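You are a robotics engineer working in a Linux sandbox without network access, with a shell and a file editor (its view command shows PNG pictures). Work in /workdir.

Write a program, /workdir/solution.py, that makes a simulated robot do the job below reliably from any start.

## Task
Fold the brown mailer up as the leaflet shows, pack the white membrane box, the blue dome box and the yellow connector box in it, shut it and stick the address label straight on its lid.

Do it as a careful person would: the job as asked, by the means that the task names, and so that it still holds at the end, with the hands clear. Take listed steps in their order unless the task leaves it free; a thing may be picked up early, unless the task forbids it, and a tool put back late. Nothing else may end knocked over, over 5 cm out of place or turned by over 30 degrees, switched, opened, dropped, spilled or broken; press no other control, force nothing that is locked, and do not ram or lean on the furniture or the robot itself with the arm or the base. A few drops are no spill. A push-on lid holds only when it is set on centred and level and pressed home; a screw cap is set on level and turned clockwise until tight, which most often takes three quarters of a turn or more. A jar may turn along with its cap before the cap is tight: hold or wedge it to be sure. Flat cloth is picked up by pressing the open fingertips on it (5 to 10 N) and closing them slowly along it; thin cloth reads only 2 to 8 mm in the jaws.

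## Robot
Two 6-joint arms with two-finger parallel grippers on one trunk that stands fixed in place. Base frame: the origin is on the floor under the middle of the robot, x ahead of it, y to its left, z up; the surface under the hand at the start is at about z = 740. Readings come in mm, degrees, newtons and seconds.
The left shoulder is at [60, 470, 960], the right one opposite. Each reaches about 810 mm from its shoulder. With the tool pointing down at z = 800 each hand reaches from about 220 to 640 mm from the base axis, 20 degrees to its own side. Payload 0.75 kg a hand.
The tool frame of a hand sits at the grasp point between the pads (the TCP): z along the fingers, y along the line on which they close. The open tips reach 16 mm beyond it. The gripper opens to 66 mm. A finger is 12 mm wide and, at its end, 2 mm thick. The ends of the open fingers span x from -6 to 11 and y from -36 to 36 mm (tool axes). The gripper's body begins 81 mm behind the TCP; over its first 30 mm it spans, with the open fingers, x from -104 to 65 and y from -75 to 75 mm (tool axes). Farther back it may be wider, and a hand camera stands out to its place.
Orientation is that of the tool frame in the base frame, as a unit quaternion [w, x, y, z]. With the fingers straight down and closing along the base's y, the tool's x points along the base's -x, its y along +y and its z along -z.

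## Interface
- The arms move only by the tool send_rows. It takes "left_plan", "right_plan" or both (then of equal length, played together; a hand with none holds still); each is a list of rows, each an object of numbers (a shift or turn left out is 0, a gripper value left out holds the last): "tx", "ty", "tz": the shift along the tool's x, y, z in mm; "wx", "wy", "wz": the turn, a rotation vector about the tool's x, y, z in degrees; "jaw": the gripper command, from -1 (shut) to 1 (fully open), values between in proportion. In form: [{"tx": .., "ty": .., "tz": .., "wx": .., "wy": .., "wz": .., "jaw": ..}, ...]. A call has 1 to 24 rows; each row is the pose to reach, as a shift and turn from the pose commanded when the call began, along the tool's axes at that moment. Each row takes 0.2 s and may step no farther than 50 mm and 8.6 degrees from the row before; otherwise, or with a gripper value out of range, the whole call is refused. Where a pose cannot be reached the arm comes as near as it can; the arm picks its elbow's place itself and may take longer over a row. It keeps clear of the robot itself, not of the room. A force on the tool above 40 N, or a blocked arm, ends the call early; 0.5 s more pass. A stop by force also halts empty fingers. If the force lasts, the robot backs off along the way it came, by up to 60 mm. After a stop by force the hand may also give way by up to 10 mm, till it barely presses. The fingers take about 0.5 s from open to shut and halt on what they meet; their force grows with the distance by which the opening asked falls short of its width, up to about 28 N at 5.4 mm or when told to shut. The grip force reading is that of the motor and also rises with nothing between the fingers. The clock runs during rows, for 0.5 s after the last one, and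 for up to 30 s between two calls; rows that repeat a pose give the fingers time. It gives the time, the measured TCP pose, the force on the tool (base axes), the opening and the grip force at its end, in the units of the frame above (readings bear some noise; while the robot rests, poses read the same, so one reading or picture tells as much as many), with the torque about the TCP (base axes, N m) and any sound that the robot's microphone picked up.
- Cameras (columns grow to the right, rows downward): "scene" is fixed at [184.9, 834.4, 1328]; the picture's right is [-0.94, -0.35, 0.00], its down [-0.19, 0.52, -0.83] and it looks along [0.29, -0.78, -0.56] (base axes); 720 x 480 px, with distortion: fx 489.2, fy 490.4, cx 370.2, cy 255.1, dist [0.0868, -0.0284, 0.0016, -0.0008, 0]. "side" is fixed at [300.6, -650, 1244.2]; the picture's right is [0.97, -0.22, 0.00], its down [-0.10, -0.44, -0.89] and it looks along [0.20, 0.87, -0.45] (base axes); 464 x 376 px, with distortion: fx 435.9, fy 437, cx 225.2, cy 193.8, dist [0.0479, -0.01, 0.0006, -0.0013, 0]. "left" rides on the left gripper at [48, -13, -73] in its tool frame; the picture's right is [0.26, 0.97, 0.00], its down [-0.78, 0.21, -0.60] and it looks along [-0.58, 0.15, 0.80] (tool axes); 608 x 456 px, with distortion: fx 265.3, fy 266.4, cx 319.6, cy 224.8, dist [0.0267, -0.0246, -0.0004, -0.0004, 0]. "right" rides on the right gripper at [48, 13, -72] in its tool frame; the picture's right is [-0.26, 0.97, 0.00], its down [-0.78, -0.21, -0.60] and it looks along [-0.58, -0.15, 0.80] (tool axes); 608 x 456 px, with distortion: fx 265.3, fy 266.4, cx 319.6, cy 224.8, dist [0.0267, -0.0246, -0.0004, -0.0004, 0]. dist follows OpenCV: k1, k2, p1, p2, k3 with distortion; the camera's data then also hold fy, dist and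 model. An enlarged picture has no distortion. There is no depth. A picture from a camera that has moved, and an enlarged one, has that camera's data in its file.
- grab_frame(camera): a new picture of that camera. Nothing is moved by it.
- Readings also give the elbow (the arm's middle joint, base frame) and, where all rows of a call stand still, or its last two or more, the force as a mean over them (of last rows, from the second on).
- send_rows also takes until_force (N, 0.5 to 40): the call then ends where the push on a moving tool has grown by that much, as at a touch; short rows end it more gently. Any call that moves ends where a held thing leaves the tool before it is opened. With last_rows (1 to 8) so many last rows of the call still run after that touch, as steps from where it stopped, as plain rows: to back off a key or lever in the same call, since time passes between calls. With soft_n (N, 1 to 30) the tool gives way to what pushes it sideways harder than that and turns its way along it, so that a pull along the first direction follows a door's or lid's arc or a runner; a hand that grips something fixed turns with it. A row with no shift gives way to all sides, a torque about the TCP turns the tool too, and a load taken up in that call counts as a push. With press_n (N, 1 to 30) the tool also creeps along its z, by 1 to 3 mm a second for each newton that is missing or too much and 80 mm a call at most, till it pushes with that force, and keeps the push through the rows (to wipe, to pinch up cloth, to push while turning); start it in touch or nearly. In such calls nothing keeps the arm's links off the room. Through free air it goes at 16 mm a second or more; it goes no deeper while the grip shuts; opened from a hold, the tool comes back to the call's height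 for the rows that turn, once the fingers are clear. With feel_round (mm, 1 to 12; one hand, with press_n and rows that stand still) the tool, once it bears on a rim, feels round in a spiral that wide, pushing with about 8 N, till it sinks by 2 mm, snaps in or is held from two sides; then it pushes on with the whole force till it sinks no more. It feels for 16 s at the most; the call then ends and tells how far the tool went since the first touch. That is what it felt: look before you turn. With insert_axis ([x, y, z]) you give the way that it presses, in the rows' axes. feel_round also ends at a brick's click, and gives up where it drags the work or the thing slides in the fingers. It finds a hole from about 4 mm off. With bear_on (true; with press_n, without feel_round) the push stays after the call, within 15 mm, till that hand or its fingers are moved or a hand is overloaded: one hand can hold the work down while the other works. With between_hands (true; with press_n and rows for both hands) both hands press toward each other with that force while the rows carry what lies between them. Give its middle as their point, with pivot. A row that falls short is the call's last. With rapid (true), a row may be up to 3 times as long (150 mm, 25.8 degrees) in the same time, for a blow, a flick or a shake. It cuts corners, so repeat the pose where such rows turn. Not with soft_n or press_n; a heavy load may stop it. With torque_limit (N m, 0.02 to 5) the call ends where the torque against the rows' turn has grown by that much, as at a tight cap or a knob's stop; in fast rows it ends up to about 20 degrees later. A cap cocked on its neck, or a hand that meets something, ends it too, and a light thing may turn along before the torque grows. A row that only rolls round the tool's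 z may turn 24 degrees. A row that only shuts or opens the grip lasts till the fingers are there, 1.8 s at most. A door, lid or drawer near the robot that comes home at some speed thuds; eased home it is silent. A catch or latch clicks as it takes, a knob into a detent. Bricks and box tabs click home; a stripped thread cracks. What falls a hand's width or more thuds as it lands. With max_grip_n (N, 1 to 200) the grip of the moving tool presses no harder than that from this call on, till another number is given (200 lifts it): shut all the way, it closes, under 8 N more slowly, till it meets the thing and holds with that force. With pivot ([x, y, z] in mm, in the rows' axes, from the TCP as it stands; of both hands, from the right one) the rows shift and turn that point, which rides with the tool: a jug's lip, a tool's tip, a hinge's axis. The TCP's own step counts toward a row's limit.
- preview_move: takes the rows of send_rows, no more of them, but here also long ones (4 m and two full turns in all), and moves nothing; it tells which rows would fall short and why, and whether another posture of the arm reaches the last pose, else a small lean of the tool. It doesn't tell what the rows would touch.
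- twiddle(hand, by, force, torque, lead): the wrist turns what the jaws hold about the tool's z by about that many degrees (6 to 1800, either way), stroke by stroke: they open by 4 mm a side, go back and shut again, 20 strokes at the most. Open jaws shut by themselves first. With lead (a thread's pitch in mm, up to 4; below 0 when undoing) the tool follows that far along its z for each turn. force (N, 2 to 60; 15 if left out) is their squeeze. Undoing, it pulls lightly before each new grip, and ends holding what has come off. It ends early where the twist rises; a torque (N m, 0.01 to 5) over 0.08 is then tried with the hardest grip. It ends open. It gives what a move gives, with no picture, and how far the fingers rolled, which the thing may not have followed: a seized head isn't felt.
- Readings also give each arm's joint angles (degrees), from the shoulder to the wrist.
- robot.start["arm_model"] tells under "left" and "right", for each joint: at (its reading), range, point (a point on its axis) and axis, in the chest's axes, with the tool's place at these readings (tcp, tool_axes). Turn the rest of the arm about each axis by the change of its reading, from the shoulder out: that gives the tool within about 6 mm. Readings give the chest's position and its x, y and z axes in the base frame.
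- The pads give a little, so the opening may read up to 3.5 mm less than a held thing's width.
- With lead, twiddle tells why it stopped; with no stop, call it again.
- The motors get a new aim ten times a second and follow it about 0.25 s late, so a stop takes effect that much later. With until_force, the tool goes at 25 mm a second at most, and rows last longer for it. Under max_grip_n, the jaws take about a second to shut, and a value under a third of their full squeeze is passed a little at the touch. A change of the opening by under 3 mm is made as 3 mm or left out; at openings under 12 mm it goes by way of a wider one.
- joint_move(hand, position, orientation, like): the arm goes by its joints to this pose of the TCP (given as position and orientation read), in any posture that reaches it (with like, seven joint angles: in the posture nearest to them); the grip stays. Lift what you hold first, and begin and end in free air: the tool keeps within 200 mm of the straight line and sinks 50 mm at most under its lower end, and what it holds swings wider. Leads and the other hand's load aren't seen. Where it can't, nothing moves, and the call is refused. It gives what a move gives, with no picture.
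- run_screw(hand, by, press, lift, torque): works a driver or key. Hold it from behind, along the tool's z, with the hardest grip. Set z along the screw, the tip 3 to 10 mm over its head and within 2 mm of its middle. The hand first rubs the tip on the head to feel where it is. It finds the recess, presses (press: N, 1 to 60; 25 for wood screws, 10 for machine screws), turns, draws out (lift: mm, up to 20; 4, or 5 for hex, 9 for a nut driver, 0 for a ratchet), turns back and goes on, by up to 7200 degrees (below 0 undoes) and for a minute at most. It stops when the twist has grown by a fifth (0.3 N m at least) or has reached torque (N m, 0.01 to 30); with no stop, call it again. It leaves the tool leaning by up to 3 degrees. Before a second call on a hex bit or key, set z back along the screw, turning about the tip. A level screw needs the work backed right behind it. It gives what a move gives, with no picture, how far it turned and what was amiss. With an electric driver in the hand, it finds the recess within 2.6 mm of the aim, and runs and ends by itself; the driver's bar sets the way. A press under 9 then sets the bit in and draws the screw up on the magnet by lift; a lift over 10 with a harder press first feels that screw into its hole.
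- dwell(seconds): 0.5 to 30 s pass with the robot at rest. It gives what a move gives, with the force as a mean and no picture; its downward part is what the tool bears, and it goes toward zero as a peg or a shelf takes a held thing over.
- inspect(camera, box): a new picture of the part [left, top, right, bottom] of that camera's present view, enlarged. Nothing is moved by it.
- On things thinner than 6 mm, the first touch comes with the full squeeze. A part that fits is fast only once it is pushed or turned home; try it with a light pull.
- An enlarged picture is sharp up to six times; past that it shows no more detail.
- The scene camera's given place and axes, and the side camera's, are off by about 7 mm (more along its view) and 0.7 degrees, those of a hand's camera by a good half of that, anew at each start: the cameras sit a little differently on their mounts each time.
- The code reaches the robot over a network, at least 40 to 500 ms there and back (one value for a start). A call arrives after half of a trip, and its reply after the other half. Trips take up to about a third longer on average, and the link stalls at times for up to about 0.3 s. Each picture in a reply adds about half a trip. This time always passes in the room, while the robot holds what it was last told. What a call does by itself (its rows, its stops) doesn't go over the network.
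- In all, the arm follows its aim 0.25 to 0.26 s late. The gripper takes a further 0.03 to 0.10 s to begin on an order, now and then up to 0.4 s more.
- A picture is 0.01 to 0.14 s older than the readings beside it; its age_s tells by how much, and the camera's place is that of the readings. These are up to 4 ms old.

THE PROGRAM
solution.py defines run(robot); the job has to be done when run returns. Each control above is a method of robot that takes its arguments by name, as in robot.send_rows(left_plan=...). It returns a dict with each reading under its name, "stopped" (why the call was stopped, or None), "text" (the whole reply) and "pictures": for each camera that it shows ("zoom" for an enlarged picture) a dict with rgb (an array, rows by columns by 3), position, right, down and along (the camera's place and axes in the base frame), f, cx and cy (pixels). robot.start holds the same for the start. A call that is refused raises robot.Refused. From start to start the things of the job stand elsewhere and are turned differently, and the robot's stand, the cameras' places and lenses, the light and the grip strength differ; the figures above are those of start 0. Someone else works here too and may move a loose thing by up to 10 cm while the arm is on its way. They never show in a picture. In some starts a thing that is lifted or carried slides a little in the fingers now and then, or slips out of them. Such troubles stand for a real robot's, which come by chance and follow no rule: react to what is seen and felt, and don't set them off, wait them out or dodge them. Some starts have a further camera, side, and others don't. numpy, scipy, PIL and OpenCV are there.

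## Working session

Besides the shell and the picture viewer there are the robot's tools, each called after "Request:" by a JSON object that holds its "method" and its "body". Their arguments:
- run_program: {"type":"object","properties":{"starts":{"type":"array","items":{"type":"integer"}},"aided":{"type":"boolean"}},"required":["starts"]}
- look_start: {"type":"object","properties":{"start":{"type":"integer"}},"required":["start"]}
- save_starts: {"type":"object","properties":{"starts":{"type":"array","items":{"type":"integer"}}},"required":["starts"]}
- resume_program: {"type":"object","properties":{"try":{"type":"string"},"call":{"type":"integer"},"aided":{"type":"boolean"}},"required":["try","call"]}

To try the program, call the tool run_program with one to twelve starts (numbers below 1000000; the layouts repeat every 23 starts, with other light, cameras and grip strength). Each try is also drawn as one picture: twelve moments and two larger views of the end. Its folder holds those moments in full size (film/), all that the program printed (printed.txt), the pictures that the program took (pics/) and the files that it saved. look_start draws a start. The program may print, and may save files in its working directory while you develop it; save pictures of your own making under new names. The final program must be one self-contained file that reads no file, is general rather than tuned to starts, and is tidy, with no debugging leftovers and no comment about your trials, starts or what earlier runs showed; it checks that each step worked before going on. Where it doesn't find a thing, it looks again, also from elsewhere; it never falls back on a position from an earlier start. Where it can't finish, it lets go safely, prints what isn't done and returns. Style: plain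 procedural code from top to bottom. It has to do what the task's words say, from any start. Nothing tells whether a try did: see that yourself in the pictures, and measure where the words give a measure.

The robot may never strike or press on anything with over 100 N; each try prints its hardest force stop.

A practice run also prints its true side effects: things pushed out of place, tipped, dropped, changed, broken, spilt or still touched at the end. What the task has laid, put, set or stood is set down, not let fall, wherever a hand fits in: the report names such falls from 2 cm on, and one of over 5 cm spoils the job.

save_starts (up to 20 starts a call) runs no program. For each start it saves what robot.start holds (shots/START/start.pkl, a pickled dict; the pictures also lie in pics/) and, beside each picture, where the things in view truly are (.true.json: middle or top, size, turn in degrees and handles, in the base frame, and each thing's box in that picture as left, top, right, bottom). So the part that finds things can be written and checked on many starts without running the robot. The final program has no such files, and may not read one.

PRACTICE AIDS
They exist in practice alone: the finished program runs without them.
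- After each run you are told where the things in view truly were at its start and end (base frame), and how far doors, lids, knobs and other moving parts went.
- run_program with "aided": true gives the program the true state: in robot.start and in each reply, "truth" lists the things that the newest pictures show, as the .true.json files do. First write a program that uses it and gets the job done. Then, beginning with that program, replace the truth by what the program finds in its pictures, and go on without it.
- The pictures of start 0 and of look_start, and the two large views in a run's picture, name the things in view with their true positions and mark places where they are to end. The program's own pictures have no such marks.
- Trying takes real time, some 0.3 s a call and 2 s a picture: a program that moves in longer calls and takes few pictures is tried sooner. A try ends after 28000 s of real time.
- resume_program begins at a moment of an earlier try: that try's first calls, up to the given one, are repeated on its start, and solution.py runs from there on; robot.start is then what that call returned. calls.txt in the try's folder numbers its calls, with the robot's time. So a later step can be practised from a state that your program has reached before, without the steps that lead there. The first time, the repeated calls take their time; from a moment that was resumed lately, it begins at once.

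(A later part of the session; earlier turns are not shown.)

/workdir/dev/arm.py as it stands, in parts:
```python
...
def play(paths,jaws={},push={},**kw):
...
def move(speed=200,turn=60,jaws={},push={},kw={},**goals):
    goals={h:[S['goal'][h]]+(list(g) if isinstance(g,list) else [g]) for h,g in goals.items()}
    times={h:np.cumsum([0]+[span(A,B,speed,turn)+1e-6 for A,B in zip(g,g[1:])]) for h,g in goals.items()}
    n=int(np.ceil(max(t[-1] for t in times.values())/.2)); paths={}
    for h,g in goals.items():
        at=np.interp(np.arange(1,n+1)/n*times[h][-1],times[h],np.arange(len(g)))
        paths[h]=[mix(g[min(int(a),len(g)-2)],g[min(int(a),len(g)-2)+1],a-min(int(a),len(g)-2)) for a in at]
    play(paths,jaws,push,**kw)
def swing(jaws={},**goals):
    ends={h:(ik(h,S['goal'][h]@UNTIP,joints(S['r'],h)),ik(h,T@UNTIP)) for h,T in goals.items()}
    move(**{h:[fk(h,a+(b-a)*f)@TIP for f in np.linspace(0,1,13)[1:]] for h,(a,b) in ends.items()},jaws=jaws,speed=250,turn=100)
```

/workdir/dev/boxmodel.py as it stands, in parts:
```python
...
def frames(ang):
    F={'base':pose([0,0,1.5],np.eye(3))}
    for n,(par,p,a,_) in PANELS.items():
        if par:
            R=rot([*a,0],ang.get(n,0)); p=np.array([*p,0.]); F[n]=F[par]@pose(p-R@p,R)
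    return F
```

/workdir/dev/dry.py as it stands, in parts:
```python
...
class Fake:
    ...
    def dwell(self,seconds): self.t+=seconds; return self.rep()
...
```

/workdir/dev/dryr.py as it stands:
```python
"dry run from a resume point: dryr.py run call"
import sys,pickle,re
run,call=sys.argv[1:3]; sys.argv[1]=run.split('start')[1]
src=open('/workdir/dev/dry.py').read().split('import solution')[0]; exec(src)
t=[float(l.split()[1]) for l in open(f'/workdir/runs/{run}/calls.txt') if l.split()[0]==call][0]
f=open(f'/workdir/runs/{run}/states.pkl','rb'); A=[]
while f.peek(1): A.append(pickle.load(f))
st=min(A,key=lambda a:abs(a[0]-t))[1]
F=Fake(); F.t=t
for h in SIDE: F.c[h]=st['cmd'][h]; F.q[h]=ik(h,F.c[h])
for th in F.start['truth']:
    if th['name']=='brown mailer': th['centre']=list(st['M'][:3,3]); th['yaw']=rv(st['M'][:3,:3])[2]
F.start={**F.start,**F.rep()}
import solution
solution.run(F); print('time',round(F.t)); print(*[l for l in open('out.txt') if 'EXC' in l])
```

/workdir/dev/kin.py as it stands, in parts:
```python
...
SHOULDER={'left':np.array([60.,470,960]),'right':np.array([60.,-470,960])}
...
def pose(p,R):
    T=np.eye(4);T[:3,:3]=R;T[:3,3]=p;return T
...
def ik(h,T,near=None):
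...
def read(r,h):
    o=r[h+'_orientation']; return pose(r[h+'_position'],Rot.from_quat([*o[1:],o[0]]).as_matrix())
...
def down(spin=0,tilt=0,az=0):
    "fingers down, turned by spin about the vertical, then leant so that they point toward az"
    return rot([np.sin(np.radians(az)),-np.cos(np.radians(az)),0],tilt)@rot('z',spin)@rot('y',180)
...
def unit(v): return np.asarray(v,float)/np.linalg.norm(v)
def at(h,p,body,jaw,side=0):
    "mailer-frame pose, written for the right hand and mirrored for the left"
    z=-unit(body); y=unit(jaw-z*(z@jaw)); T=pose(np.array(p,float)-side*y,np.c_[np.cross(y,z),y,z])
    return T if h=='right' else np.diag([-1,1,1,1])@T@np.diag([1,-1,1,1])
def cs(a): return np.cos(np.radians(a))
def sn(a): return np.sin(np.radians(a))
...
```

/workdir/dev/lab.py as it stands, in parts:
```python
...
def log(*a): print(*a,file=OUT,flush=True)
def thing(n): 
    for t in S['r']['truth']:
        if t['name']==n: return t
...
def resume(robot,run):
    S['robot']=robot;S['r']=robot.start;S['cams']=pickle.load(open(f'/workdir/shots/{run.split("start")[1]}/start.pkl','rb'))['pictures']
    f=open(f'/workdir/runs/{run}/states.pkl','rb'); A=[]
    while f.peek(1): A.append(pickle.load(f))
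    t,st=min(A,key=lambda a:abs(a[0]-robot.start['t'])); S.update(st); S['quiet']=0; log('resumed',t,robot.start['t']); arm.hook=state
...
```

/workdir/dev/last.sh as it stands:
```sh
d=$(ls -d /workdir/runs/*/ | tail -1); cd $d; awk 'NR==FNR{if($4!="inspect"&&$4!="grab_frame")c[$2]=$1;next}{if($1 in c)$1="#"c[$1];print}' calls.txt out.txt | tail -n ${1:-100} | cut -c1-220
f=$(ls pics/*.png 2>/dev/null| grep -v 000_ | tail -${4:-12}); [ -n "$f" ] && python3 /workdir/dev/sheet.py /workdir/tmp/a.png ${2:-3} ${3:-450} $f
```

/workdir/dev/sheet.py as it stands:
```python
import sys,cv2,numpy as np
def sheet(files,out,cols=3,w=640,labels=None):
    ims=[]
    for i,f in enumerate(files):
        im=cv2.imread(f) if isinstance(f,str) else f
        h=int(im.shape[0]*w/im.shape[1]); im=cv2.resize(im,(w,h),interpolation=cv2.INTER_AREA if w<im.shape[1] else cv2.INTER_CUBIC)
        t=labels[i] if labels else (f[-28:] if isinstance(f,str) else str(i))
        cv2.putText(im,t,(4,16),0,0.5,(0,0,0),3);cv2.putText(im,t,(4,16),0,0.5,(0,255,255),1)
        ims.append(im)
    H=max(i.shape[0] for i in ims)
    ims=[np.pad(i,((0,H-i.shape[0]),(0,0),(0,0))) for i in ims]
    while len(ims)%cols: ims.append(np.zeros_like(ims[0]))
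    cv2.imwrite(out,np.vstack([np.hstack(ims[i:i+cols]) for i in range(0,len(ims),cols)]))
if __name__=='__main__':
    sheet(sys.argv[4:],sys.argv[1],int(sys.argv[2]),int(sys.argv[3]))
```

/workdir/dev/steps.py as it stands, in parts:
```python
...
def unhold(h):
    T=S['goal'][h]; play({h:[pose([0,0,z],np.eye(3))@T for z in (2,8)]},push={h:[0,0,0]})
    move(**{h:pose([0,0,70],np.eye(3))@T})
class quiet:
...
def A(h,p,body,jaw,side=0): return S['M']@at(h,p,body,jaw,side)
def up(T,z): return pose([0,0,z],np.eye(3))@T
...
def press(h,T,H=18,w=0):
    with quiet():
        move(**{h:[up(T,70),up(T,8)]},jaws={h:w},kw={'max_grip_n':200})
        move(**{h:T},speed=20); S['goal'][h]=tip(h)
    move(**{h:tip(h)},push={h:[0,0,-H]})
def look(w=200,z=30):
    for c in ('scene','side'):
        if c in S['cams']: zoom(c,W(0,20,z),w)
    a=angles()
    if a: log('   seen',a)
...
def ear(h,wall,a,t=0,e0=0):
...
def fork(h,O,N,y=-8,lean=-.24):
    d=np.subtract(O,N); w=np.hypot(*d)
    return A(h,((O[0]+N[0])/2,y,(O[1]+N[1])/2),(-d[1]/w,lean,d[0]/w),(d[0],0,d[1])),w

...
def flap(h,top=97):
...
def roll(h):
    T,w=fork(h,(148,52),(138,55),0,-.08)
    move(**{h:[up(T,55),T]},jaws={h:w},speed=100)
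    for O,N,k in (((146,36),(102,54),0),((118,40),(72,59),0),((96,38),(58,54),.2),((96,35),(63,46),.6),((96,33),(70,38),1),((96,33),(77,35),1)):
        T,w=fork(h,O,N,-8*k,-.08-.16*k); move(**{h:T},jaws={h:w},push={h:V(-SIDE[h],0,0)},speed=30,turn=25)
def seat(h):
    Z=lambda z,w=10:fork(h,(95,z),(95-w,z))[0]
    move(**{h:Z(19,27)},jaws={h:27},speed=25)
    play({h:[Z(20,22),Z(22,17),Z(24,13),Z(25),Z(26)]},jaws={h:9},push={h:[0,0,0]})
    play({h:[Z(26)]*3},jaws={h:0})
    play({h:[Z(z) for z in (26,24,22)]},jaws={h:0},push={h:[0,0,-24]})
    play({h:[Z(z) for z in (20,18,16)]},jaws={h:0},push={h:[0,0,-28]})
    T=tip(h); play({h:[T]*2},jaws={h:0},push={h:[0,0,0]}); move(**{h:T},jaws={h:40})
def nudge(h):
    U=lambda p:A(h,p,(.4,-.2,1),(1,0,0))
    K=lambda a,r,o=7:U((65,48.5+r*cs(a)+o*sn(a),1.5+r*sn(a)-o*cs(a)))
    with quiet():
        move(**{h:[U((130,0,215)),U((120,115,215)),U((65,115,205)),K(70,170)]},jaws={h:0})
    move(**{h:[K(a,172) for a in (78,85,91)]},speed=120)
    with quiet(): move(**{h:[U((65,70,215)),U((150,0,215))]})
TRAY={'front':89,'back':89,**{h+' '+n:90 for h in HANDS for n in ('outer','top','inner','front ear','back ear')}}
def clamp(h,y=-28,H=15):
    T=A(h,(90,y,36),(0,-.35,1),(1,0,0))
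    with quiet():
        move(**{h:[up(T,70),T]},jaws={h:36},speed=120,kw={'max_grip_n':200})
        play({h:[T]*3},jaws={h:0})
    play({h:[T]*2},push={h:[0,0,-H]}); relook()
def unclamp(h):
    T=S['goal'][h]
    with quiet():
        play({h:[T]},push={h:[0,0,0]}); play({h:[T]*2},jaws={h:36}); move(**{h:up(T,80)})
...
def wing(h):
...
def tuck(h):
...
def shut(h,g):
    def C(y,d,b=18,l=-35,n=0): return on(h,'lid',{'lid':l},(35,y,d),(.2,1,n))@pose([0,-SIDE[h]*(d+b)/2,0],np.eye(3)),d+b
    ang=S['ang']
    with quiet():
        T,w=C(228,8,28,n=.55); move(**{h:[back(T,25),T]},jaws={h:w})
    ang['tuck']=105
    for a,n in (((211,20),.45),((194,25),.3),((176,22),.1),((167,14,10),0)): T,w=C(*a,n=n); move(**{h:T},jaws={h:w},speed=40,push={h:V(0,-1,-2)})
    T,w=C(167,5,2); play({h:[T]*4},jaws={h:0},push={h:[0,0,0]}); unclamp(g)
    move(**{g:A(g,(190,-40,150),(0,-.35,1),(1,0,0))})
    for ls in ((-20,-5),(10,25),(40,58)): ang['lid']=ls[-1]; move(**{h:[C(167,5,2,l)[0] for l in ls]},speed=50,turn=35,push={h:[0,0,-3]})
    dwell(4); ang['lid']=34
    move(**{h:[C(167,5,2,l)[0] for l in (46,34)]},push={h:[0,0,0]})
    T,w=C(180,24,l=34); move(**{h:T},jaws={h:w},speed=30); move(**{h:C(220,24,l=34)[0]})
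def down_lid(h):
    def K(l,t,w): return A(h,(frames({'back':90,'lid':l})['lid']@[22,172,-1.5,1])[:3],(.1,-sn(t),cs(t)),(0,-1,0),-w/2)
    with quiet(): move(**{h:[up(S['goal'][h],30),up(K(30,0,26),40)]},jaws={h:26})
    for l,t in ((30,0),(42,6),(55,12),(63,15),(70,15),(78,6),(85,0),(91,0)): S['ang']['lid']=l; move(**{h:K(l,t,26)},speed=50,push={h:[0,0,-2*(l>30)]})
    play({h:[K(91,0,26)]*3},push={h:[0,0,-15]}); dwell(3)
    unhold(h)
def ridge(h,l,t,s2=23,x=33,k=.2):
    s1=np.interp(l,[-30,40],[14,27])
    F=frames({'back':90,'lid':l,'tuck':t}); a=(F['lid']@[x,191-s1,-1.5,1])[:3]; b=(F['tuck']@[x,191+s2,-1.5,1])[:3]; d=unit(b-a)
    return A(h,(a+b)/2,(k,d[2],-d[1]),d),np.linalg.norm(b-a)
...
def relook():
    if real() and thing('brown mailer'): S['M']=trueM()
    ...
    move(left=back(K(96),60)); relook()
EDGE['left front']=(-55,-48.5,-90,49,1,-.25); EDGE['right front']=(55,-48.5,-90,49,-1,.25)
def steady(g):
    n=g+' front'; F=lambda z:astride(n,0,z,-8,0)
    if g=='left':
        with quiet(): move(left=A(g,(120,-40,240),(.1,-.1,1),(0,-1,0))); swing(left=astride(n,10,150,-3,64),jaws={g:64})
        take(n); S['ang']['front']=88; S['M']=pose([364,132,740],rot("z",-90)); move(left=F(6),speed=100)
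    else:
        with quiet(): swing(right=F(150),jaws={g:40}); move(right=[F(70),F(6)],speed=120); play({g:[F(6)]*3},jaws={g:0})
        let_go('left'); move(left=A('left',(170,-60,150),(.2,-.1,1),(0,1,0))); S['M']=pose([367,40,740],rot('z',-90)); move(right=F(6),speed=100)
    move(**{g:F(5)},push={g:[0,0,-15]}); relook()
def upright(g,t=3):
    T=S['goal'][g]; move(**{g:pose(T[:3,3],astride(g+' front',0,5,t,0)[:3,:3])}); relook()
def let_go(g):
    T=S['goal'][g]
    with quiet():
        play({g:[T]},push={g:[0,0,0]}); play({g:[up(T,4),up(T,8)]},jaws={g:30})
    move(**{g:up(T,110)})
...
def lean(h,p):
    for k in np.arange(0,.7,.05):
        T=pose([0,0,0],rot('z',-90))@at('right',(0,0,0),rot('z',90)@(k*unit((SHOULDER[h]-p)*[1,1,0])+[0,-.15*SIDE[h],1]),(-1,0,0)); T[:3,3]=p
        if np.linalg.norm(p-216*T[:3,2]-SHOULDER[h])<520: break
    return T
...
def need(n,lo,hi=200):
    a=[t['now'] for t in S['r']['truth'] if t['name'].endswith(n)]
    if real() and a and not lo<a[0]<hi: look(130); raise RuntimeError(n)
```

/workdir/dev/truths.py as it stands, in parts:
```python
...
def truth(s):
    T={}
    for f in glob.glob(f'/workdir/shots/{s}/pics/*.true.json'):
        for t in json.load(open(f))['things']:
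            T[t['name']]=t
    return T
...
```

```bash
cd /workdir && cat dev/truths.py | head -12; cat > tmp/t.py <<'E'
import sys; sys.path.insert(0,'/workdir/dev')
from kin import *; import truths
for s in range(23):
    T=truths.truth(s); o=[]
    for n in ('white membrane box','blue dome box','yellow connector box'):
        if n not in T: o.append('?'); continue
        t=T[n]; c=np.array([*t['centre'][:2],744.]); d=np.linalg.norm((c-SHOULDER['left'])[:2]); a=np.array([cs(t['yaw']),sn(t['yaw']),0]); a*=np.sign(a@(SHOULDER['left']-c))
        L=[k for k in range(0,50,5) if ik('left',pose(c+16.5*(a*sn(k)+[0,0,cs(k)]),at('right',c,a*sn(k)+[0,0,cs(k)],np.cross(a,[0,0,1]))[:3,:3]))[1]<66]
        o.append('%s(%d,%d) d%d lean %s'%(n[0],c[0],c[1],d,L[0] if L else 'NONE'))
    m=T['brown mailer']; print(s,[round(v) for v in m['centre'][:2]],round(m['yaw']),*o,sep=' | ')
E
python3 tmp/t.py
```

```text
import json,glob,pickle
def truth(s):
    T={}
    for f in glob.glob(f'/workdir/shots/{s}/pics/*.true.json'):
        for t in json.load(open(f))['things']:
            T[t['name']]=t
    return T
if __name__=='__main__':
  for s in range(40):
    T=truth(s)
    d=pickle.load(open(f'/workdir/shots/{s}/start.pkl','rb'))
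    print(s,' | '.join(f"{n[:6]} {[int(x) for x in T[n]['centre']]} {[int(x) for x in T[n]['size']]} {T[n]['yaw']:.0f}" if n in T else n+' --' for n in ['brown mailer','white membrane box','blue dome box','yellow connector box','address label']))
0 | [393, 148] | -76 | w(458,446) d398 lean 0 | b(581,359) d532 lean 0 | y(654,327) d610 lean 10
1 | [379, -66] | -96 | w(553,195) d564 lean 0 | b(330,232) d359 lean 0 | y(567,102) d626 lean 15
2 | [341, -102] | -82 | w(430,299) d407 lean 0 | b(376,180) d428 lean 0 | y(440,86) d540 lean 0
3 | [324, 47] | -99 | w(503,283) d480 lean 0 | b(519,430) d460 lean 0 | y(434,376) d385 lean 0
4 | [382, 11] | -66 | w(633,263) d609 lean 25 | b(294,272) d306 lean 0 | y(500,274) d481 lean 0
5 | [359, 18] | -29 | w(436,323) d403 lean 0 | b(332,265) d340 lean 0 | y(590,255) d571 lean 0
6 | [505, -50] | 130 | w(349,314) d328 lean 0 | b(346,199) d394 lean 0 | y(452,206) d472 lean 0
7 | [404, -86] | -70 | w(642,214) d635 lean NONE | b(410,156) d470 lean 0 | y(365,283) d357 lean 0
8 | [360, 105] | -113 | w(523,272) d503 lean 0 | b(382,392) d331 lean 0 | y(231,252) d277 lean 0
9 | [452, -23] | 65 | w(603,128) d641 lean 25 | b(431,232) d440 lean 0 | y(329,284) d327 lean 0
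10 | [407, -28] | -122 | w(457,358) d412 lean 0 | b(618,72) d685 lean NONE | y(386,196) d425 lean 0
11 | [421, 10] | -59 | w(360,336) d328 lean 0 | b(440,219) d455 lean 0 | y(545,272) d523 lean 0
12 | [395, 18] | -88 | w(310,208) d362 lean 0 | b(494,276) d475 lean 0 | y(623,177) d634 lean NONE
13 | [330, 114] | -83 | w(567,364) d517 lean 0 | b(367,352) d328 lean 0 | y(479,491) d419 lean 0
14 | [382, 21] | -98 | w(571,288) d542 lean 0 | b(337,240) d360 lean 0 | y(430,267) d422 lean 0
15 | [420, 46] | -19 | w(610,255) d590 lean 0 | b(304,238) d336 lean 0 | y(470,370) d422 lean 0
16 | [459, 50] | 101 | w(535,269) d515 lean 0 | b(443,331) d407 lean 0 | y(342,227) d372 lean 0
17 | [436, 117] | 69 | w(462,342) d421 lean 0 | b(291,375) d249 lean 0 | y(291,-107) d621 lean 10
18 | [399, -23] | -111 | w(474,304) d446 lean 0 | b(606,303) d570 lean 0 | y(591,102) d646 lean NONE
19 | [349, -29] | -79 | w(643,263) d618 lean 10 | b(531,245) d521 lean 0 | y(395,218) d419 lean 0
20 | [457, 0] | 56 | w(482,308) d452 lean 0 | b(343,379) d297 lean 0 | y(640,222) d630 lean 15
21 | [410, -32] | 33 | w(438,266) d429 lean 0 | b(361,384) d313 lean 0 | y(604,254) d585 lean 0
22 | [410, 43] | -104 | w(599,172) d615 lean 10 | b(551,281) d526 lean 0 | y(419,321) d388 lean 0
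```

```bash
cd /workdir
python3 - <<'E'
s=open('/workdir/dev/steps.py').read()
s=s.replace("(55,-48.5,-90,49,-1,.25)","(45,-48.5,-90,49,-1,.25)")
s=s.replace("""    move(**{h:[up(T,55),T]},jaws={h:w},speed=100)
    for O,N,k in (((146,36),(102,54),0),((118,40),(72,59),0)""","""    F=fork(h,(183,52),(173,55),0,-.08)[0]; move(**{h:[up(F,55),F,T]},jaws={h:w},speed=100)
    for O,N,k in (((148,32),(102,53),0),((118,36),(72,58),0)""")
a=s.index("    T,w=C(167,5,2); play"); b=s.index("def down_lid")
s=s[:a]+'''    for l in (-20,0): T,w=ridge(h,l,140); ang['lid']=l; move(left=T,jaws={h:w},speed=40,push={h:[0,0,-4]})
    unclamp(g); move(**{g:A(g,(190,-40,150),(0,-.35,1),(1,0,0))})
    for ls in ((15,30),(45,58),(66,74)): ang['lid']=ls[-1]; move(left=[ridge(h,l,140)[0] for l in ls],speed=40,turn=35,push={h:[0,0,-2]})
    def K(l,t,w): return A(h,(frames({'back':90,'lid':l})['lid']@[30,163,-1.5,1])[:3],(.1,-sn(t),cs(t)),(0,-1,0),-w/2)
    for l,t,w in ((75,20,30),(77,8,36),(82,0,36),(87,0,36),(91,0,36)): ang['lid']=l; move(left=K(l,t,w),jaws={h:w},speed=30,turn=30)
    play({h:[K(91,0,36)]*3},push={h:[0,0,-18]}); dwell(3)
    unhold(h); ang['tuck']=90
'''+s[b:]
s+='''def slide(name,p,h='left'):
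    a=np.array([*thing(name)['centre'][:2],756]); p=np.array([*p,756.])
    H=[lean(h,a+(p-a)*f) for f in np.linspace(0,1,5)]
    with quiet(): swing(**{h:up(H[0],200)})
    press(h,H[0],8); move(**{h:H},speed=80,push={h:3*unit(p-a)+[0,0,-8]}); unhold(h); log(thing(name))
def pack(name,x,z,jaw,h='left'):
    t=thing(name); c=t['centre']; w=t['size'][1]; s=(t['yaw']+180)%180-180+45*0; T=pose([c[0],c[1],744],down(s)); U=A(h,(-x,4,z+4.5),(0,0,1),jaw)
    with quiet():
        move(**{h:[up(T,120),up(T,25)]},jaws={h:66},kw={'max_grip_n':15}); move(**{h:T},speed=50)
    play({h:[T]*5},jaws={h:w-12})
    move(**{h:[up(T,80),A(h,(170,-10,85),(0,0,1),jaw),A(h,(-x,-10,85),(0,0,1),jaw),up(U,55)]},speed=150); move(**{h:U},speed=50)
    with quiet():
        play({h:[U]*3},jaws={h:min(w+10,66)},kw=0) if 0 else play({h:[U]*3},jaws={h:min(w+10,66)})
    move(**{h:[up(U,55),A(h,(-x,-10,85),(0,0,1),jaw),A(h,(170,-10,85),(0,0,1),jaw)]},speed=120); relook()
    t=thing(name)
    if t: log(name,(np.linalg.inv(S['M'])@[*t['centre'],1])[:3],t['yaw'],t['tilt'])
def bring(g,x,y):
    M=pose([x,y,740],rot('z',-90)); T=M@np.linalg.inv(S['M'])@S['goal'][g]
    with quiet(): play({g:[S['goal'][g]]},push={g:[0,0,0]}); move(**{g:T},speed=80); S['M']=M
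    play({g:[T]},push={g:[0,0,-15]}); relook()
'''
s=s.replace("play({h:[U]*3},jaws={h:min(w+10,66)},kw=0) if 0 else ","")
open('/workdir/dev/steps.py','w').write(s)
E
cat > solution.py <<'E'
import sys
sys.path.insert(0,'/workdir/dev')
from steps import *
@safe
def run(robot):
    resume(robot,'095_start12'); relook()
    for h,g in (HANDS[::-1],HANDS):
        if h=='left':
            steady(g); swing(left=A(h,(210,-20,150),(.8,0,1),(-1,0,0)))
        ear(h,'back',86,2.5,-40); relook()
        with quiet(): move(**{h:A(h,(170,-20,110),(.7,0,1),(-1,0,0))}); swing(**{h:A(h,(170,-45,110),(.1,-.1,1),(1,0,0))})
        ear(h,'front',82,2.5,0); relook(); need(h+' front ear',62); need(h+' back ear',62)
        with quiet(): flap(h); relook()
    nudge(h); upright(g,1)
    for h,g in (HANDS,HANDS[::-1]):
        roll(h); seat(h); move(**{h:up(tip(h),80)}); S['ang'].update({h+' '+n:90 for n in ('outer','top','inner')}); need(h+' outer wall',84)
        if h=='left': let_go(g); relook(); swing(right=A(g,(170,-20,150),(.2,-.1,1),(1,0,0))); clamp(h,-20)
    bring('left',360,103); S['ang']=dict(TRAY)
    swing(right=A('right',(150,0,170),(.2,0,1),(0,-1,0))); wing('right'); unclamp('left'); relook(); h,g=HANDS
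    with quiet(): swing(**{g:A(g,(110,-40,130),(0,-.35,1),(1,0,0)),h:A(h,(150,0,170),(.2,0,1),(0,-1,0))})
    clamp(g); bring(g,360,60); wing(h); move(left=up(S['goal'][h],40)); bring(g,358,105); tuck(h); unclamp(g); move(right=A(g,(220,-40,150),(0,-.35,1),(1,0,0))); relook(); look(150)
    slide('yellow connector box',(540,260))
    pack('blue dome box',-24,3,(1,0,0)); pack('yellow connector box',26,3,(1,0,0)); pack('white membrane box',0,19,(0,-1,0)); look(150)
    move(left=A(h,(150,0,230),(.2,0,1),(0,-1,0))); clamp(g); shut(h,g); relook(); look(150)
E
python3 dev/dryr.py 095_start12 145| grep -v "rail-.* inner" | grep -v "\[1[0-2],"
```

```text
line | [9, 245] | right d405-right inner 5
line | [16, 93] | left joint-[  37.0   23.0  119.0   42.0   25.0 -178.0] -6
line | [16, 93] | left cam-left wing 6
line | [16, 99] | left cam-left wing 7
line | [16, 93] | right cam-right wing 6
line | [16, 99] | right cam-right wing 7
line | [18, 300] | left d405-platform 22
line | [18, 301] | left d405-platform 22
line | [19] | left d405-platform 22
line | [19, 125] | left d405-platform 22
line | [19, 126] | left d405-platform 22
line | [19, 128] | left d405-platform 22
line | [19, 129] | left d405-platform 22
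line | [19, 132] | left d405-platform 22
line | [19, 134] | left d405-platform 22
line | [19, 135] | left d405-platform 22
line | [19, 136] | left d405-platform 22
line | [19, 119] | left d405-platform 22
line | [21, 113] | right d405-platform 18
line | [21, 114] | right d405-platform 18
line | [21, 115] | right d405-platform 19
line | [21, 300] | right d405-platform 19
line | [21, 301] | right d405-platform 18
line | [21, 125] | right d405-platform 18
line | [21, 126] | right d405-platform 18
line | [21, 128] | right d405-platform 18
line | [21, 129] | right d405-platform 18
line | [21, 132] | right d405-platform 18
line | [21, 134] | right d405-platform 18
line | [21, 135] | right d405-platform 18
line | [21, 136] | right d405-platform 18
line | [21] | right d405-platform 18
line | [21, 140] | right d405-platform 17
line | [21, 141] | right d405-platform 17
line | [21, 142] | right d405-platform 17
line | [21, 145] | right d405-platform 17
line | [21, 146] | right d405-platform 17
line | [21, 119] | right d405-platform 17
line | [23, 290] | left joint-[ 28.0  75.0  13.0   0.0  91.0 -67.0] -11
line | [23, 291] | left joint-[ 28.0  78.0  13.0   0.0  89.0 -67.0] -15
line | [23, 292] | left joint-[ 28.0  72.0  13.0   0.0  94.0 -67.0] -5
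line | [23, 292] | left rail-tuck 6
line | [23, 295] | left rail-tuck 8
line | [24, 113] | right d405-platform 17
line | [24, 114] | right d405-platform 17
line | [24, 115] | right d405-platform 18
line | [24, 151] | right d405-platform 18
line | [24, 153] | right d405-platform 18
line | [24, 153] | left joint-[ 30.0  61.0  36.0  29.0 108.0 -54.0] 18
line | [24, 154] | right d405-platform 18
line | [24, 155] | right d405-platform 18
time 565
```

```bash
cd /workdir && sed -i "s/pose(\[367,40,740\],rot('z',-90))/pose([372,40,740],rot('z',-78))/" dev/steps.py && python3 - <<'E'
s=open('/workdir/solution.py').read()
s=s.replace("clamp(h,-20)\n    bring('left',360,103); ","clamp(h,-20); bring(h,366,103)\n    ").replace("bring(g,360,60)","bring(g,368,60)").replace("bring(g,358,105)","bring(g,364,110)")
open('/workdir/solution.py','w').write(s)
E
python3 dev/dryr.py 095_start12 145| grep -v "rail-.* inner" | grep -v "platform 2\|platform 1[789]"
```

```text
line | [10, 60] | right cam-right wing 6
line | [10, 61] | right rail-right wing 5 | right joint-[55.0 42.0 90.0 24.0 15.0 27.0] 19
line | [10, 62] | right d405-tuck 3
line | [9, 245] | right d405-right inner 8
line | [10, 60] | left cam-left wing 6
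line | [13, 74] | left d405-platform 14
line | [13, 75] | left d405-platform 16
line | [16, 93] | left cam-left wing 6
line | [16, 93] | right cam-right wing 6
line | [23, 290] | left joint-[ 28.0  75.0  13.0   0.0  91.0 -67.0] -11
line | [23, 291] | left joint-[ 28.0  78.0  13.0   0.0  89.0 -67.0] -15
line | [23, 292] | left joint-[ 28.0  72.0  13.0   0.0  94.0 -67.0] -5
line | [23, 292] | left rail-tuck 6
line | [23, 295] | left rail-tuck 8
line | [24, 153] | left joint-[ 29.0  62.0  33.0  29.0 110.0 -54.0] 16
time 566
```

```bash
cd /workdir && sed -i "s/pose(\[372,40,740\],rot('z',-78))/pose([380,40,740],rot('z',-79))/" dev/steps.py && python3 dev/dryr.py 095_start12 145| grep "joint\|platform 1[0-5]\|hands"
```

```text
line | [10, 61] | right rail-right wing 5 | right joint-[55.0 42.0 90.0 24.0 15.0 27.0] 19
line | [13, 84] | right rail-right inner -9 | right joint-[  66.0   62.0   36.0  -14.0   85.0 -112.0] 15
line | [10, 62] | left rail-left inner -0 | left joint-[  44.0   33.0  122.0  165.0   23.0 -131.0] 19
line | [23, 290] | left joint-[ 28.0  75.0  13.0   0.0  91.0 -67.0] -11
line | [23, 291] | left joint-[ 28.0  78.0  13.0   0.0  89.0 -67.0] -15
line | [23, 292] | left joint-[ 28.0  72.0  13.0   0.0  94.0 -67.0] -5
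line | [24, 153] | left joint-[ 29.0  62.0  33.0  29.0 110.0 -54.0] 16
```

Request:
{"method": "resume_program", "body": {"try": "095_start12", "call": 145, "aided": true}}

```text
start 12: the program ran to its end; ended at 505 s after 180 calls; force stops 0; side effects: none; picture: runs/097_start12/film.png
truly, at the start (base frame, mm): brown mailer middle [395.0, 18.0, 741.0], turned -88.0 degrees; white membrane box middle [310.0, 208.0, 748.0], turned -102.0 degrees; brown mailer inside top [399.0, 18.0, 743.0], turned -88.0 degrees; blue dome box middle [494.0, 276.0, 748.0], turned -14.0 degrees; yellow connector box middle [623.0, 177.0, 748.0], turned -95.0 degrees; address label middle [299.0, -358.0, 815.0], turned -80.0 degrees; brown mailer right front ear middle [328.0, -95.0, 741.0], turned to -0.0 degrees (shut 90.0, open 0.0); brown mailer right outer wall middle [400.0, -100.0, 741.0], turned to -0.0 degrees (shut 90.0, open 0.0); brown mailer right wall top middle [401.0, -128.0, 741.0], turned to 0.0 degrees (shut 90.0, open 0.0); brown mailer right inner wall middle [402.0, -155.0, 741.0], turned to 0.0 degrees (shut 90.0, open 0.0); brown mailer front wall middle [322.0, 15.0, 741.0], turned to 0.0 degrees (shut 90.0, open 0.0); brown mailer right back ear middle [471.0, -90.0, 741.0], turned to 0.0 degrees (shut 90.0, open 0.0); brown mailer back wall middle [468.0, 21.0, 741.0], turned to -0.0 degrees (shut 90.0, open 0.0); brown mailer left inner wall middle [388.0, 191.0, 741.0], turned to 0.0 degrees (shut 90.0, open 0.0); brown mailer left wall top middle [389.0, 164.0, 741.0], turned to 0.0 degrees (shut 90.0, open 0.0); brown mailer right lid wing middle [544.0, -76.0, 741.0], turned to 0.0 degrees (shut 90.0, open 0.0)
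truly, at the end (base frame, mm): brown mailer middle [363.0, 110.0, 741.0], turned -89.0 degrees; white membrane box middle [490.0, 432.0, 748.0], turned -90.0 degrees; brown mailer inside top [367.0, 110.0, 743.0], turned -89.0 degrees; blue dome box middle [578.0, 420.0, 748.0], turned 1.0 degrees; yellow connector box middle [539.0, 260.0, 748.0], turned -93.0 degrees; address label middle [299.0, -358.0, 815.0], turned -80.0 degrees; brown mailer right wall top middle [364.0, 19.0, 791.0], turned to 84.5 degrees (shut 90.0, open 0.0); brown mailer right front ear middle [336.0, 19.0, 765.0], turned to 89.4 degrees (shut 90.0, open 0.0); brown mailer right lid wing middle [428.0, 29.0, 839.0], turned to 90.9 degrees (shut 90.0, open 0.0); brown mailer right outer wall middle [364.0, 16.0, 766.0], turned to 89.4 degrees (shut 90.0, open 0.0); brown mailer right inner wall middle [364.0, 23.0, 767.0], turned to 94.6 degrees (shut 90.0, open 0.0); brown mailer right back ear middle [392.0, 20.0, 765.0], turned to 89.4 degrees (shut 90.0, open 0.0); brown mailer front wall middle [315.0, 109.0, 766.0], turned to 89.5 degrees (shut 90.0, open 0.0); label feeder middle [359.0, -348.0, 777.0], turned -80.0 degrees; brown mailer tuck flap middle [459.0, 111.0, 885.0], turned to 61.6 degrees (shut 90.0, open 0.0); brown mailer lid middle [440.0, 111.0, 828.0], turned to -35.8 degrees (shut 90.0, open 0.0)
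truly, parts that move: brown mailer right front ear turns from 90 (shut) to 0 (open) degrees: -0 at the start, -0 to 159.1 on the way, 89.4 at the end; brown mailer right outer wall turns from 90 (shut) to 0 (open) degrees: -0 at the start, -0.1 to 90.5 on the way, 89.4 at the end; brown mailer right wall top turns from 90 (shut) to 0 (open) degrees: 0 at the start, -2.5 to 91.2 on the way, 84.5 at the end; brown mailer right inner wall turns from 90 (shut) to 0 (open) degrees: 0 at the start, 0 to 111.4 on the way, 94.6 at the end; brown mailer front wall turns from 90 (shut) to 0 (open) degrees: 0 at the start, 0 to 91.9 on the way, 89.5 at the end; brown mailer right back ear turns from 90 (shut) to 0 (open) degrees: 0 at the start, -42.3 to 163.3 on the way, 89.4 at the end; brown mailer back wall turns from 90 (shut) to 0 (open) degrees: -0 at the start, -0 to 90.3 on the way, 89.2 at the end; brown mailer left inner wall turns from 90 (shut) to 0 (open) degrees: 0 at the start, 0 to 108.7 on the way, 92.3 at the end
```

```bash
cd /workdir && bash dev/last.sh 190 3 450 6 | cut -c1-125 | grep -v dwell | grep "=\|box\|EXC\|heard\|stop" | tail -n +9
```

```text
#166 13 r141,-8,9 e-1,-0,1 w3/20 F3 355,137,741,-90,0 row=7 rwt=90
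#168 13 r98,-7,51 e2,1,-2 w2/20 F-3,-9,-2 355,137,742,-90,0 riw=6 row=83 rwt=13
#172 13 r125,-8,113 e-1,-0,-2 w40/0 F-2 355,137,741,-90,0 riw=20 row=43 rwt=40
#178 9 l-52,-48,117 e1,0,1 w30/0 F-3 356,136,741,-91,0 l=2
#180 9 r44,-49,6 e-1,-1,-1 w2/20 F-2 378,43,742,-79,1 fw=81
#185 10 l-60,36,22 e-0,-1,-3 w0/14 F2 376,42,742,-78,0 bw=82 lbe=167
#187 10 l-98,18,67 e-4,0,-3 w0/15 F-3 lbe=96
#192 12 l-73,-23,28 e1,0,-0 w0/14 F2 381,38,742,-81,0 lbe=95 lfe=167
#194 12 l-94,-18,71 e-0,2,-1 w0/15 F-1 lfe=96
#196 13 l-152,-8,10 e-2,-0,-1 w3/4 F4 380,39,741,-81,0 lfe=94 liw=76 lwt=6
#197 13 l-99,-9,66 e-1,-1,-3 w3/4 F-1 381,38,742,-81,1 fw=82 liw=7 low=86 lwt=-2
#201 13 l-102,-7,47 e-0,1,-0 w2/20 F0 380,38,742,-81,0 liw=8 low=82
#202 13 l-131,-8,34 e0,0,1 w5/19 F-4,4,6 380,39,741,-80,0 liw=10 low=42 lwt=53
#203 13 l-143,-7,6 e-3,1,-2 w2/20 F3 380,38,741,-81,0 liw=9 low=2 lwt=94
#205 13 l-99,-6,53 e-3,2,0 w2/20 F2 381,38,742,-81,0 liw=2 low=85 lwt=13
#209 13 l-124,-9,115 e2,-1,-0 w40/0 F-2 381,38,741,-81,0 liw=17 lwt=38
#211 14 l-63,55,173 e2,2,-1 w0/16 F-0 381,38,742,-81,0 bw=90
#213 14 r47,-47,5 e3,0,-2 w2/20 F-1,-2,15 fw=90
#214 16 l-149,-0,51 e-1,-0,-1 w11/0 F1 381,38,741,-81,0 low=44
#215 16 l-147,0,32 e0,0,-0 w50/1 F4 liw=40 low=65 lwt=72
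#216 16 l-117,-0,36 e1,-1,0 w50/0 F2 low=75 lwt=61
#217 16 l-96,-0,38 e-0,1,-0 w41/1 F2 low=90 lwt=55
#218 16 l-96,-1,36 e0,4,1 w35/0 F3 liw=44 lwt=64
#219 16 l-83,-2,38 e-0,6,2 w26/2 F3 liw=53 lwt=78
#220 16 l-87,-2,36 e-0,6,2 w18/3 F2 liw=63 lwt=86
#221 16 l-81,-3,21 e0,5,2 w28/1 F3 lbe=92 lfe=93 liw=61 lwt=89
#222 16 l-91,-8,25 e-1,0,-1 w10/4 F0 380,38,741,-80,0 lbe=90 lfe=90 liw=108 lwt=70 stopped: stopped in row 5 (left hand): the
#223 16 l-92,-7,25 e-2,1,-1 w9/2 F-2 r47,-47,4 e3,0,-2 w2/20 F0,0,18 380,38,742,-80,0 lwt=71
#225 16 l-92,-8,15 e-2,-0,-7 w9/13 F3,-4,15 380,38,741,-80,0 liw=95 lwt=85 heard: click
#226 16 l-93,-10,4 e-3,-2,-12 w8/20 F5,-6,13 380,39,741,-80,0 liw=94 lwt=87
#228 16 l-95,-8,5 e-3,2,0 w40/0 F5 380,38,741,-81,0 liw=92
#236 17 l-92,-20,34 e-2,0,-2 w9/20 F-0,-0,15 380,38,742,-81,0 liw=94
#240 16 r152,-2,48 e4,-2,-4 w11/0 F0 row=42
#241 16 r148,-0,31 e-0,-0,-2 w50/0 F4 366,102,741,-90,0 riw=44 row=59 rwt=67
#242 16 r118,-0,35 e1,-0,-2 w50/0 F2 row=71 rwt=60
#243 16 r98,-1,37 e2,1,-1 w41/1 F1 366,103,741,-90,0 riw=47 row=81 rwt=56
#244 16 r97,-2,35 e1,3,0 w35/1 F1 riw=51 rwt=65
#245 16 r83,-3,38 e0,5,3 w24/2 F3 rbe=90 riw=62 row=85 rwt=73
#246 16 r85,-7,36 e-2,1,2 w19/3 F1 365,102,742,-90,0 rbe=89 riw=71 row=87 rwt=77
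#247 16 r80,-9,20 e-1,-1,1 w27/1 F2 365,102,741,-90,0 riw=69 rwt=84
#248 16 r88,-11,22 e-2,-3,-4 w8/21 F0 363,101,742,-91,1 riw=111 row=90 rwt=69 stopped: stopped in row 5 (right hand): the hel
#251 16 r89,-12,18 e-1,-4,-4 w9/20 F0,2,23 362,101,741,-91,0 riw=99 rwt=82 heard: click
#252 16 r90,-14,6 e-0,-6,-10 w8/20 F-1,2,21 362,100,741,-91,0 riw=94 rwt=87
#254 16 r90,-16,4 e-0,-1,-2 w40/0 F2 rwt=86
#260 19 r74,22,105 e-2,-5,-3 w2/20 F-0 363,101,742,-90,0 l=-1 rlw=103
#264 19 r104,19,144 e3,-1,-8 w24/0 F-2 364,101,742,-90,0 rlw=56
#267 19 r88,47,106 e3,3,-3 w34/0 F1 364,102,743,-90,1 liw=92 rlw=76
#268 19 r68,42,105 e0,-4,-4 w32/1 F2 364,102,745,-89,2 lwt=88 rlw=118
#269 19 r61,45,106 e1,-2,-4 w22/1 F1 365,102,745,-89,2 l=-4 rlw=136
#270 19 r60,48,106 e-0,-1,-3 w5/3 F1 l=0 rlw=172
#271 19 r71,43,102 e1,-2,-7 w35/0 F-1 365,102,743,-89,1 rlw=116
#272 19 r131,44,126 e0,-1,-4 w34/0 F-1 rlw=91
#279 21 r91,-28,33 e1,0,-3 w9/20 F1,3,17 363,101,742,-90,0 riw=95
#286 21 l-76,26,106 e-1,-1,-2 w2/20 F0 367,59,742,-90,0 l=-1 llw=104 lwt=87
#290 21 l-101,20,152 e1,0,-0 w24/0 F-3 llw=57
#293 21 l-87,47,108 e-2,2,-1 w36/0 F2 llw=90
#294 21 l-67,45,107 e1,-1,-2 w33/1 F1 368,59,743,-91,1 l=-3 llw=126
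#295 21 l-61,48,107 e-1,0,-2 w23/1 F-1 369,58,743,-91,1 l=-4 llw=142
#296 21 l-60,49,108 e0,-0,-1 w6/4 F-1 l=0 llw=172
#297 21 l-71,44,106 e-1,-1,-3 w35/0 F-3 369,58,742,-91,1 llw=120
#298 21 l-132,45,130 e-1,-0,-0 w35/0 F-1 369,58,742,-91,0 llw=90
#306 21 l-39,91,144 e1,-1,1 w2/20 F4 l=-23 tf=44
#307 21 l-39,126,98 e1,1,2 w2/20 F4 bw=88 l=-63 tf=107
#311 21 l-38,63,182 e2,-1,-2 w30/0 F-2 363,110,742,-89,0 l=-36 tf=62
#315 21 r220,-40,147 e-0,0,-3 w36/0 F-1 363,110,741,-89,0 bw=89
{'name': 'yellow connector box', 'centre': [539.0, 260.0, 748.0], 'size': [56.0, 30.0, 16.0], 'yaw': -93.0, 'tilt': 0, 'foot_
EXC  RuntimeError('stop')
```

```bash
cd /workdir; bash dev/last.sh 8 3 450 6 | cut -c1-260; tail -3 runs/097_start12/out.txt | cut -c100-330
```

```text
#315 21 r220,-40,147 e-0,0,-3 w36/0 F-1 363,110,741,-89,0 bw=89
#321 22 l-62,262,20 e0,0,-0 w0/16 F2,0,10
#322 22 l-145,180,17 e2,1,1 w0/16 F2,-3,10
#323 22 l-148,177,19 e-1,-2,-5 w0/16 F-3
#324 22 l-148,179,85 e-1,-1,-1 w0/15 F-2
{'name': 'yellow connector box', 'centre': [539.0, 260.0, 748.0], 'size': [56.0, 30.0, 16.0], 'yaw': -93.0, 'tilt': 0, 'foot_top_z': [740.0, 756.0]}
#325 23 l-307,221,109 e-0,0,80 w59/0 F1 left hand out of reach, approached as far as the arm can: row 16 (row 16: joint 6 at its end (1 is at the shoulder); short by 5.0 mm and 1.0 degrees
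EXC  RuntimeError('stop')
: -93.0, 'tilt': 0, 'foot_top_z': [740.0, 756.0]}
n: row 16 (row 16: joint 6 at its end (1 is at the shoulder); short by 5.0 mm and 1.0 degrees
```

```bash
cd /workdir && python3 - <<'E'
s=open('/workdir/dev/steps.py').read()
s=s.replace("s=(t['yaw']+180)%180-180+45*0","s=(t['yaw']+150)%180-150")
s=s.replace("move(**{h:[up(T,120),up(T,25)]},jaws={h:66},kw={'max_grip_n':15})","swing(**{h:up(T,100)},jaws={h:66}); move(**{h:up(T,25)},kw={'max_grip_n':15})")
s=s.replace("move(**{h:[up(T,80),A(h,(170,-10,85),(0,0,1),jaw),A(h,(-x,-10,85)","move(**{h:up(T,80)}); swing(**{h:A(h,(200,-10,90),(0,0,1),jaw)}); move(**{h:[A(h,(-x,-10,85)")
s=s.replace("A(h,(170,-10,85),(0,0,1),jaw)]},speed=120)","A(h,(200,-10,90),(0,0,1),jaw)]},speed=120)")
open('/workdir/dev/steps.py','w').write(s)
E
cat > solution.py <<'E'
import sys
sys.path.insert(0,'/workdir/dev')
from steps import *
@safe
def run(robot):
    resume(robot,'097_start12'); relook(); h,g=HANDS; S['ang'].update({'right wing':90,'left wing':90})
    pack('blue dome box',-24,3,(1,0,0)); pack('yellow connector box',26,3,(1,0,0)); pack('white membrane box',0,19,(0,-1,0)); look(150)
    move(left=A(h,(150,0,230),(.2,0,1),(0,-1,0))); clamp(g); shut(h,g); relook(); look(150)
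E
python3 dev/dryr.py 097_start12 324| grep -v "platform 2\|platform 1[789]"
```

```text
line | [7, 290] | left joint-[ 28.0  69.0  13.0   0.0  98.0 -67.0] 3
line | [7, 290] | left joint-[ 28.0  75.0  13.0   0.0  91.0 -67.0] -11
line | [7, 291] | left joint-[ 28.0  78.0  13.0   0.0  89.0 -67.0] -15
line | [7, 292] | left joint-[ 28.0  75.0  13.0   0.0  91.0 -67.0] -10
line | [7, 292] | left rail-tuck 6
line | [7, 295] | left rail-tuck 6
line | [8, 153] | left joint-[ 29.0  60.0  37.0  29.0 108.0 -54.0] 19
time 587
```

Request:
{"method": "resume_program", "body": {"try": "097_start12", "call": 324, "aided": true}}

```text
start 12: the program ran to its end; ended at 588 s after 61 calls; force stops 0; side effects: none; picture: runs/098_start12/film.png
truly, at the start (base frame, mm): brown mailer middle [395.0, 18.0, 741.0], turned -88.0 degrees; white membrane box middle [310.0, 208.0, 748.0], turned -102.0 degrees; brown mailer inside top [399.0, 18.0, 743.0], turned -88.0 degrees; blue dome box middle [494.0, 276.0, 748.0], turned -14.0 degrees; yellow connector box middle [623.0, 177.0, 748.0], turned -95.0 degrees; address label middle [299.0, -358.0, 815.0], turned -80.0 degrees; brown mailer right front ear middle [328.0, -95.0, 741.0], turned to -0.0 degrees (shut 90.0, open 0.0); brown mailer right outer wall middle [400.0, -100.0, 741.0], turned to -0.0 degrees (shut 90.0, open 0.0); brown mailer right wall top middle [401.0, -128.0, 741.0], turned to 0.0 degrees (shut 90.0, open 0.0); brown mailer right inner wall middle [402.0, -155.0, 741.0], turned to 0.0 degrees (shut 90.0, open 0.0); brown mailer front wall middle [322.0, 15.0, 741.0], turned to 0.0 degrees (shut 90.0, open 0.0); brown mailer right back ear middle [471.0, -90.0, 741.0], turned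 to 0.0 degrees (shut 90.0, open 0.0); brown mailer back wall middle [468.0, 21.0, 741.0], turned to -0.0 degrees (shut 90.0, open 0.0); brown mailer left inner wall middle [388.0, 191.0, 741.0], turned to 0.0 degrees (shut 90.0, open 0.0); brown mailer left wall top middle [389.0, 164.0, 741.0], turned to 0.0 degrees (shut 90.0, open 0.0); brown mailer right lid wing middle [544.0, -76.0, 741.0], turned to 0.0 degrees (shut 90.0, open 0.0)
truly, at the end (base frame, mm): brown mailer middle [362.0, 103.0, 741.0], turned -89.0 degrees; white membrane box middle [366.0, 102.0, 767.0], turned -90.0 degrees; brown mailer inside top [366.0, 103.0, 743.0], turned -89.0 degrees; blue dome box middle [367.0, 129.0, 751.0], turned 180.0 degrees; yellow connector box middle [367.0, 77.0, 751.0], turned 179.0 degrees; address label middle [299.0, -358.0, 815.0], turned -80.0 degrees; brown mailer lid middle [362.0, 103.0, 789.0], turned to 90.8 degrees (shut 90.0, open 0.0); brown mailer left wall top middle [361.0, 193.0, 791.0], turned to 86.3 degrees (shut 90.0, open 0.0); brown mailer tuck flap middle [316.0, 102.0, 766.0], turned to 88.7 degrees (shut 90.0, open 0.0); brown mailer front wall middle [313.0, 102.0, 766.0], turned to 89.0 degrees (shut 90.0, open 0.0); brown mailer left lid wing middle [361.0, 185.0, 771.0], turned to 89.0 degrees (shut 90.0, open 0.0); brown mailer left front ear middle [333.0, 193.0, 765.0], turned to 89.4 degrees (shut 90.0, open 0.0); brown mailer left inner wall middle [361.0, 189.0, 767.0], turned to 92.8 degrees (shut 90.0, open 0.0); brown mailer left outer wall middle [361.0, 196.0, 766.0], turned to 89.4 degrees (shut 90.0, open 0.0); brown mailer back wall middle [410.0, 104.0, 766.0], turned to 91.5 degrees (shut 90.0, open 0.0);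 brown mailer left back ear middle [388.0, 193.0, 764.0], turned to 89.4 degrees (shut 90.0, open 0.0)
truly, parts that move: brown mailer right front ear turns from 90 (shut) to 0 (open) degrees: -0 at the start, -0 to 159.1 on the way, 89.4 at the end; brown mailer right outer wall turns from 90 (shut) to 0 (open) degrees: -0 at the start, -0.1 to 90.5 on the way, 89.5 at the end; brown mailer right wall top turns from 90 (shut) to 0 (open) degrees: 0 at the start, -2.5 to 91.2 on the way, 82.7 at the end; brown mailer right inner wall turns from 90 (shut) to 0 (open) degrees: 0 at the start, 0 to 111.4 on the way, 96.4 at the end; brown mailer front wall turns from 90 (shut) to 0 (open) degrees: 0 at the start, 0 to 91.9 on the way, 89 at the end; brown mailer right back ear turns from 90 (shut) to 0 (open) degrees: 0 at the start, -42.3 to 163.3 on the way, 89.4 at the end; brown mailer back wall turns from 90 (shut) to 0 (open) degrees: -0 at the start, -0 to 91.6 on the way, 91.5 at the end; brown mailer left inner wall turns from 90 (shut) to 0 (open) degrees: 0 at the start, 0 to 108.7 on the way, 92.8 at the end
```

```bash
cd /workdir && bash dev/last.sh 190 2 500 4 | cut -c1-150 | grep -v dwell
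```

```text
resumed 501.6 501.4
#328 7 l-313,220,2 e-0,-0,-2 w35/13 F1 358,107,741,-90,0 rwt=83
#329 7 l-313,218,82 e-0,-2,-2 w35/13 F-3
#330 7 l-199,-12,91 e1,-2,1 w35/14 F-1
#331 7 l-25,3,59 e-1,-1,-4 w35/14 F-0
#332 7 l-26,3,5 e-2,-1,-2 w35/14 F2
#334 7 l-200,-9,90 e0,1,-0 w46/0 F-1
blue dome box [-25.0   5.0  11.0] 179.0 0
#338 7 l-152,183,4 e0,1,0 w29/13 F0
#339 7 l-151,179,81 e1,-3,-3 w29/14 F-4
#340 7 l-202,-8,90 e-2,2,0 w29/14 F-1
#341 7 l28,3,62 e2,-1,-0 w29/14 F0
#342 7 l25,4,7 e-1,0,-1 w29/14 F1
#344 7 l-203,-9,90 e-3,1,0 w40/0 F-1
yellow connector box [26.0  5.0 11.0] 179.0 0
#348 7 l-326,131,2 e-1,-1,-2 w55/13 F-0
#349 7 l-327,132,83 e-2,-0,-1 w55/14 F-3
#350 7 l-199,-12,89 e1,-2,-1 w55/14 F-1
#351 7 l1,2,78 e1,-2,-1 w55/14 F-0
#352 7 l-1,4,22 e-1,-0,-2 w55/13 F0
#354 7 l-199,-11,90 e1,-1,-0 w66/0 F-1 362,107,741,-90,0
white membrane box [ 2.0  4.0 27.0] -90.0 0
#357 8 l-150,0,231 e0,0,1 w66/0 F-3
#360 8 r90,-27,34 e0,1,-2 w9/20 F-1,1,16 361,106,741,-90,0 l=-34 riw=97
#362 8 l-37,135,139 e1,-2,-7 w39/0 F6,-5,0 361,105,741,-90,0
#363 8 l-35,126,131 e2,-0,2 w42/0 F1 l=-31 tf=76
#364 8 l-34,115,113 e2,3,6 w40/0 F8,-3,9 l=-33 tf=122
#365 8 l-35,100,104 e-0,1,3 w24/0 F4 361,106,741,-89,0 l=-43 tf=141
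#366 8 l-36,76,112 e-3,-1,-10 w18/4 F-2 362,105,742,-90,0 l=-23 tf=153
#367 8 l-36,44,121 e-3,3,-5 w19/3 F1 362,105,741,-90,0 l=-6 tf=147
#371 8 r189,-38,151 e-1,2,1 w36/0 F0 361,105,742,-90,0 bw=92
#372 8 l-35,10,111 e-2,5,1 w19/4 F3 361,104,741,-90,0 l=22 tf=145
#373 8 l-35,-26,76 e-2,-1,-2 w19/5 F5 l=57
#374 8 l-35,-31,54 e-2,-1,-3 w19/5 F4 361,104,741,-89,0 l=75
#375 8 l-29,-41,57 e-0,1,-2 w30/3 F3 364,101,741,-89,0 tf=114
#376 8 l-30,-31,64 e-0,1,-0 w36/0 F3 363,102,741,-89,0 tf=101
#377 8 l-30,-33,60 e0,1,-1 w36/1 F3 l=81 tf=97
#378 8 l-30,-34,55 e-0,1,-0 w36/1 F4 l=86 tf=93
#379 8 l-31,-35,50 e-1,-0,-1 w36/0 F5 362,103,741,-89,0 l=91 tf=88
#380 8 l-32,-35,49 e-2,-0,-2 w36/0 F0,-0,18
#382 8 l-32,-35,57 e-2,-0,-2 w36/0 F-4
#383 8 l-28,-35,119 e2,-0,-2 w36/0 F-3
```

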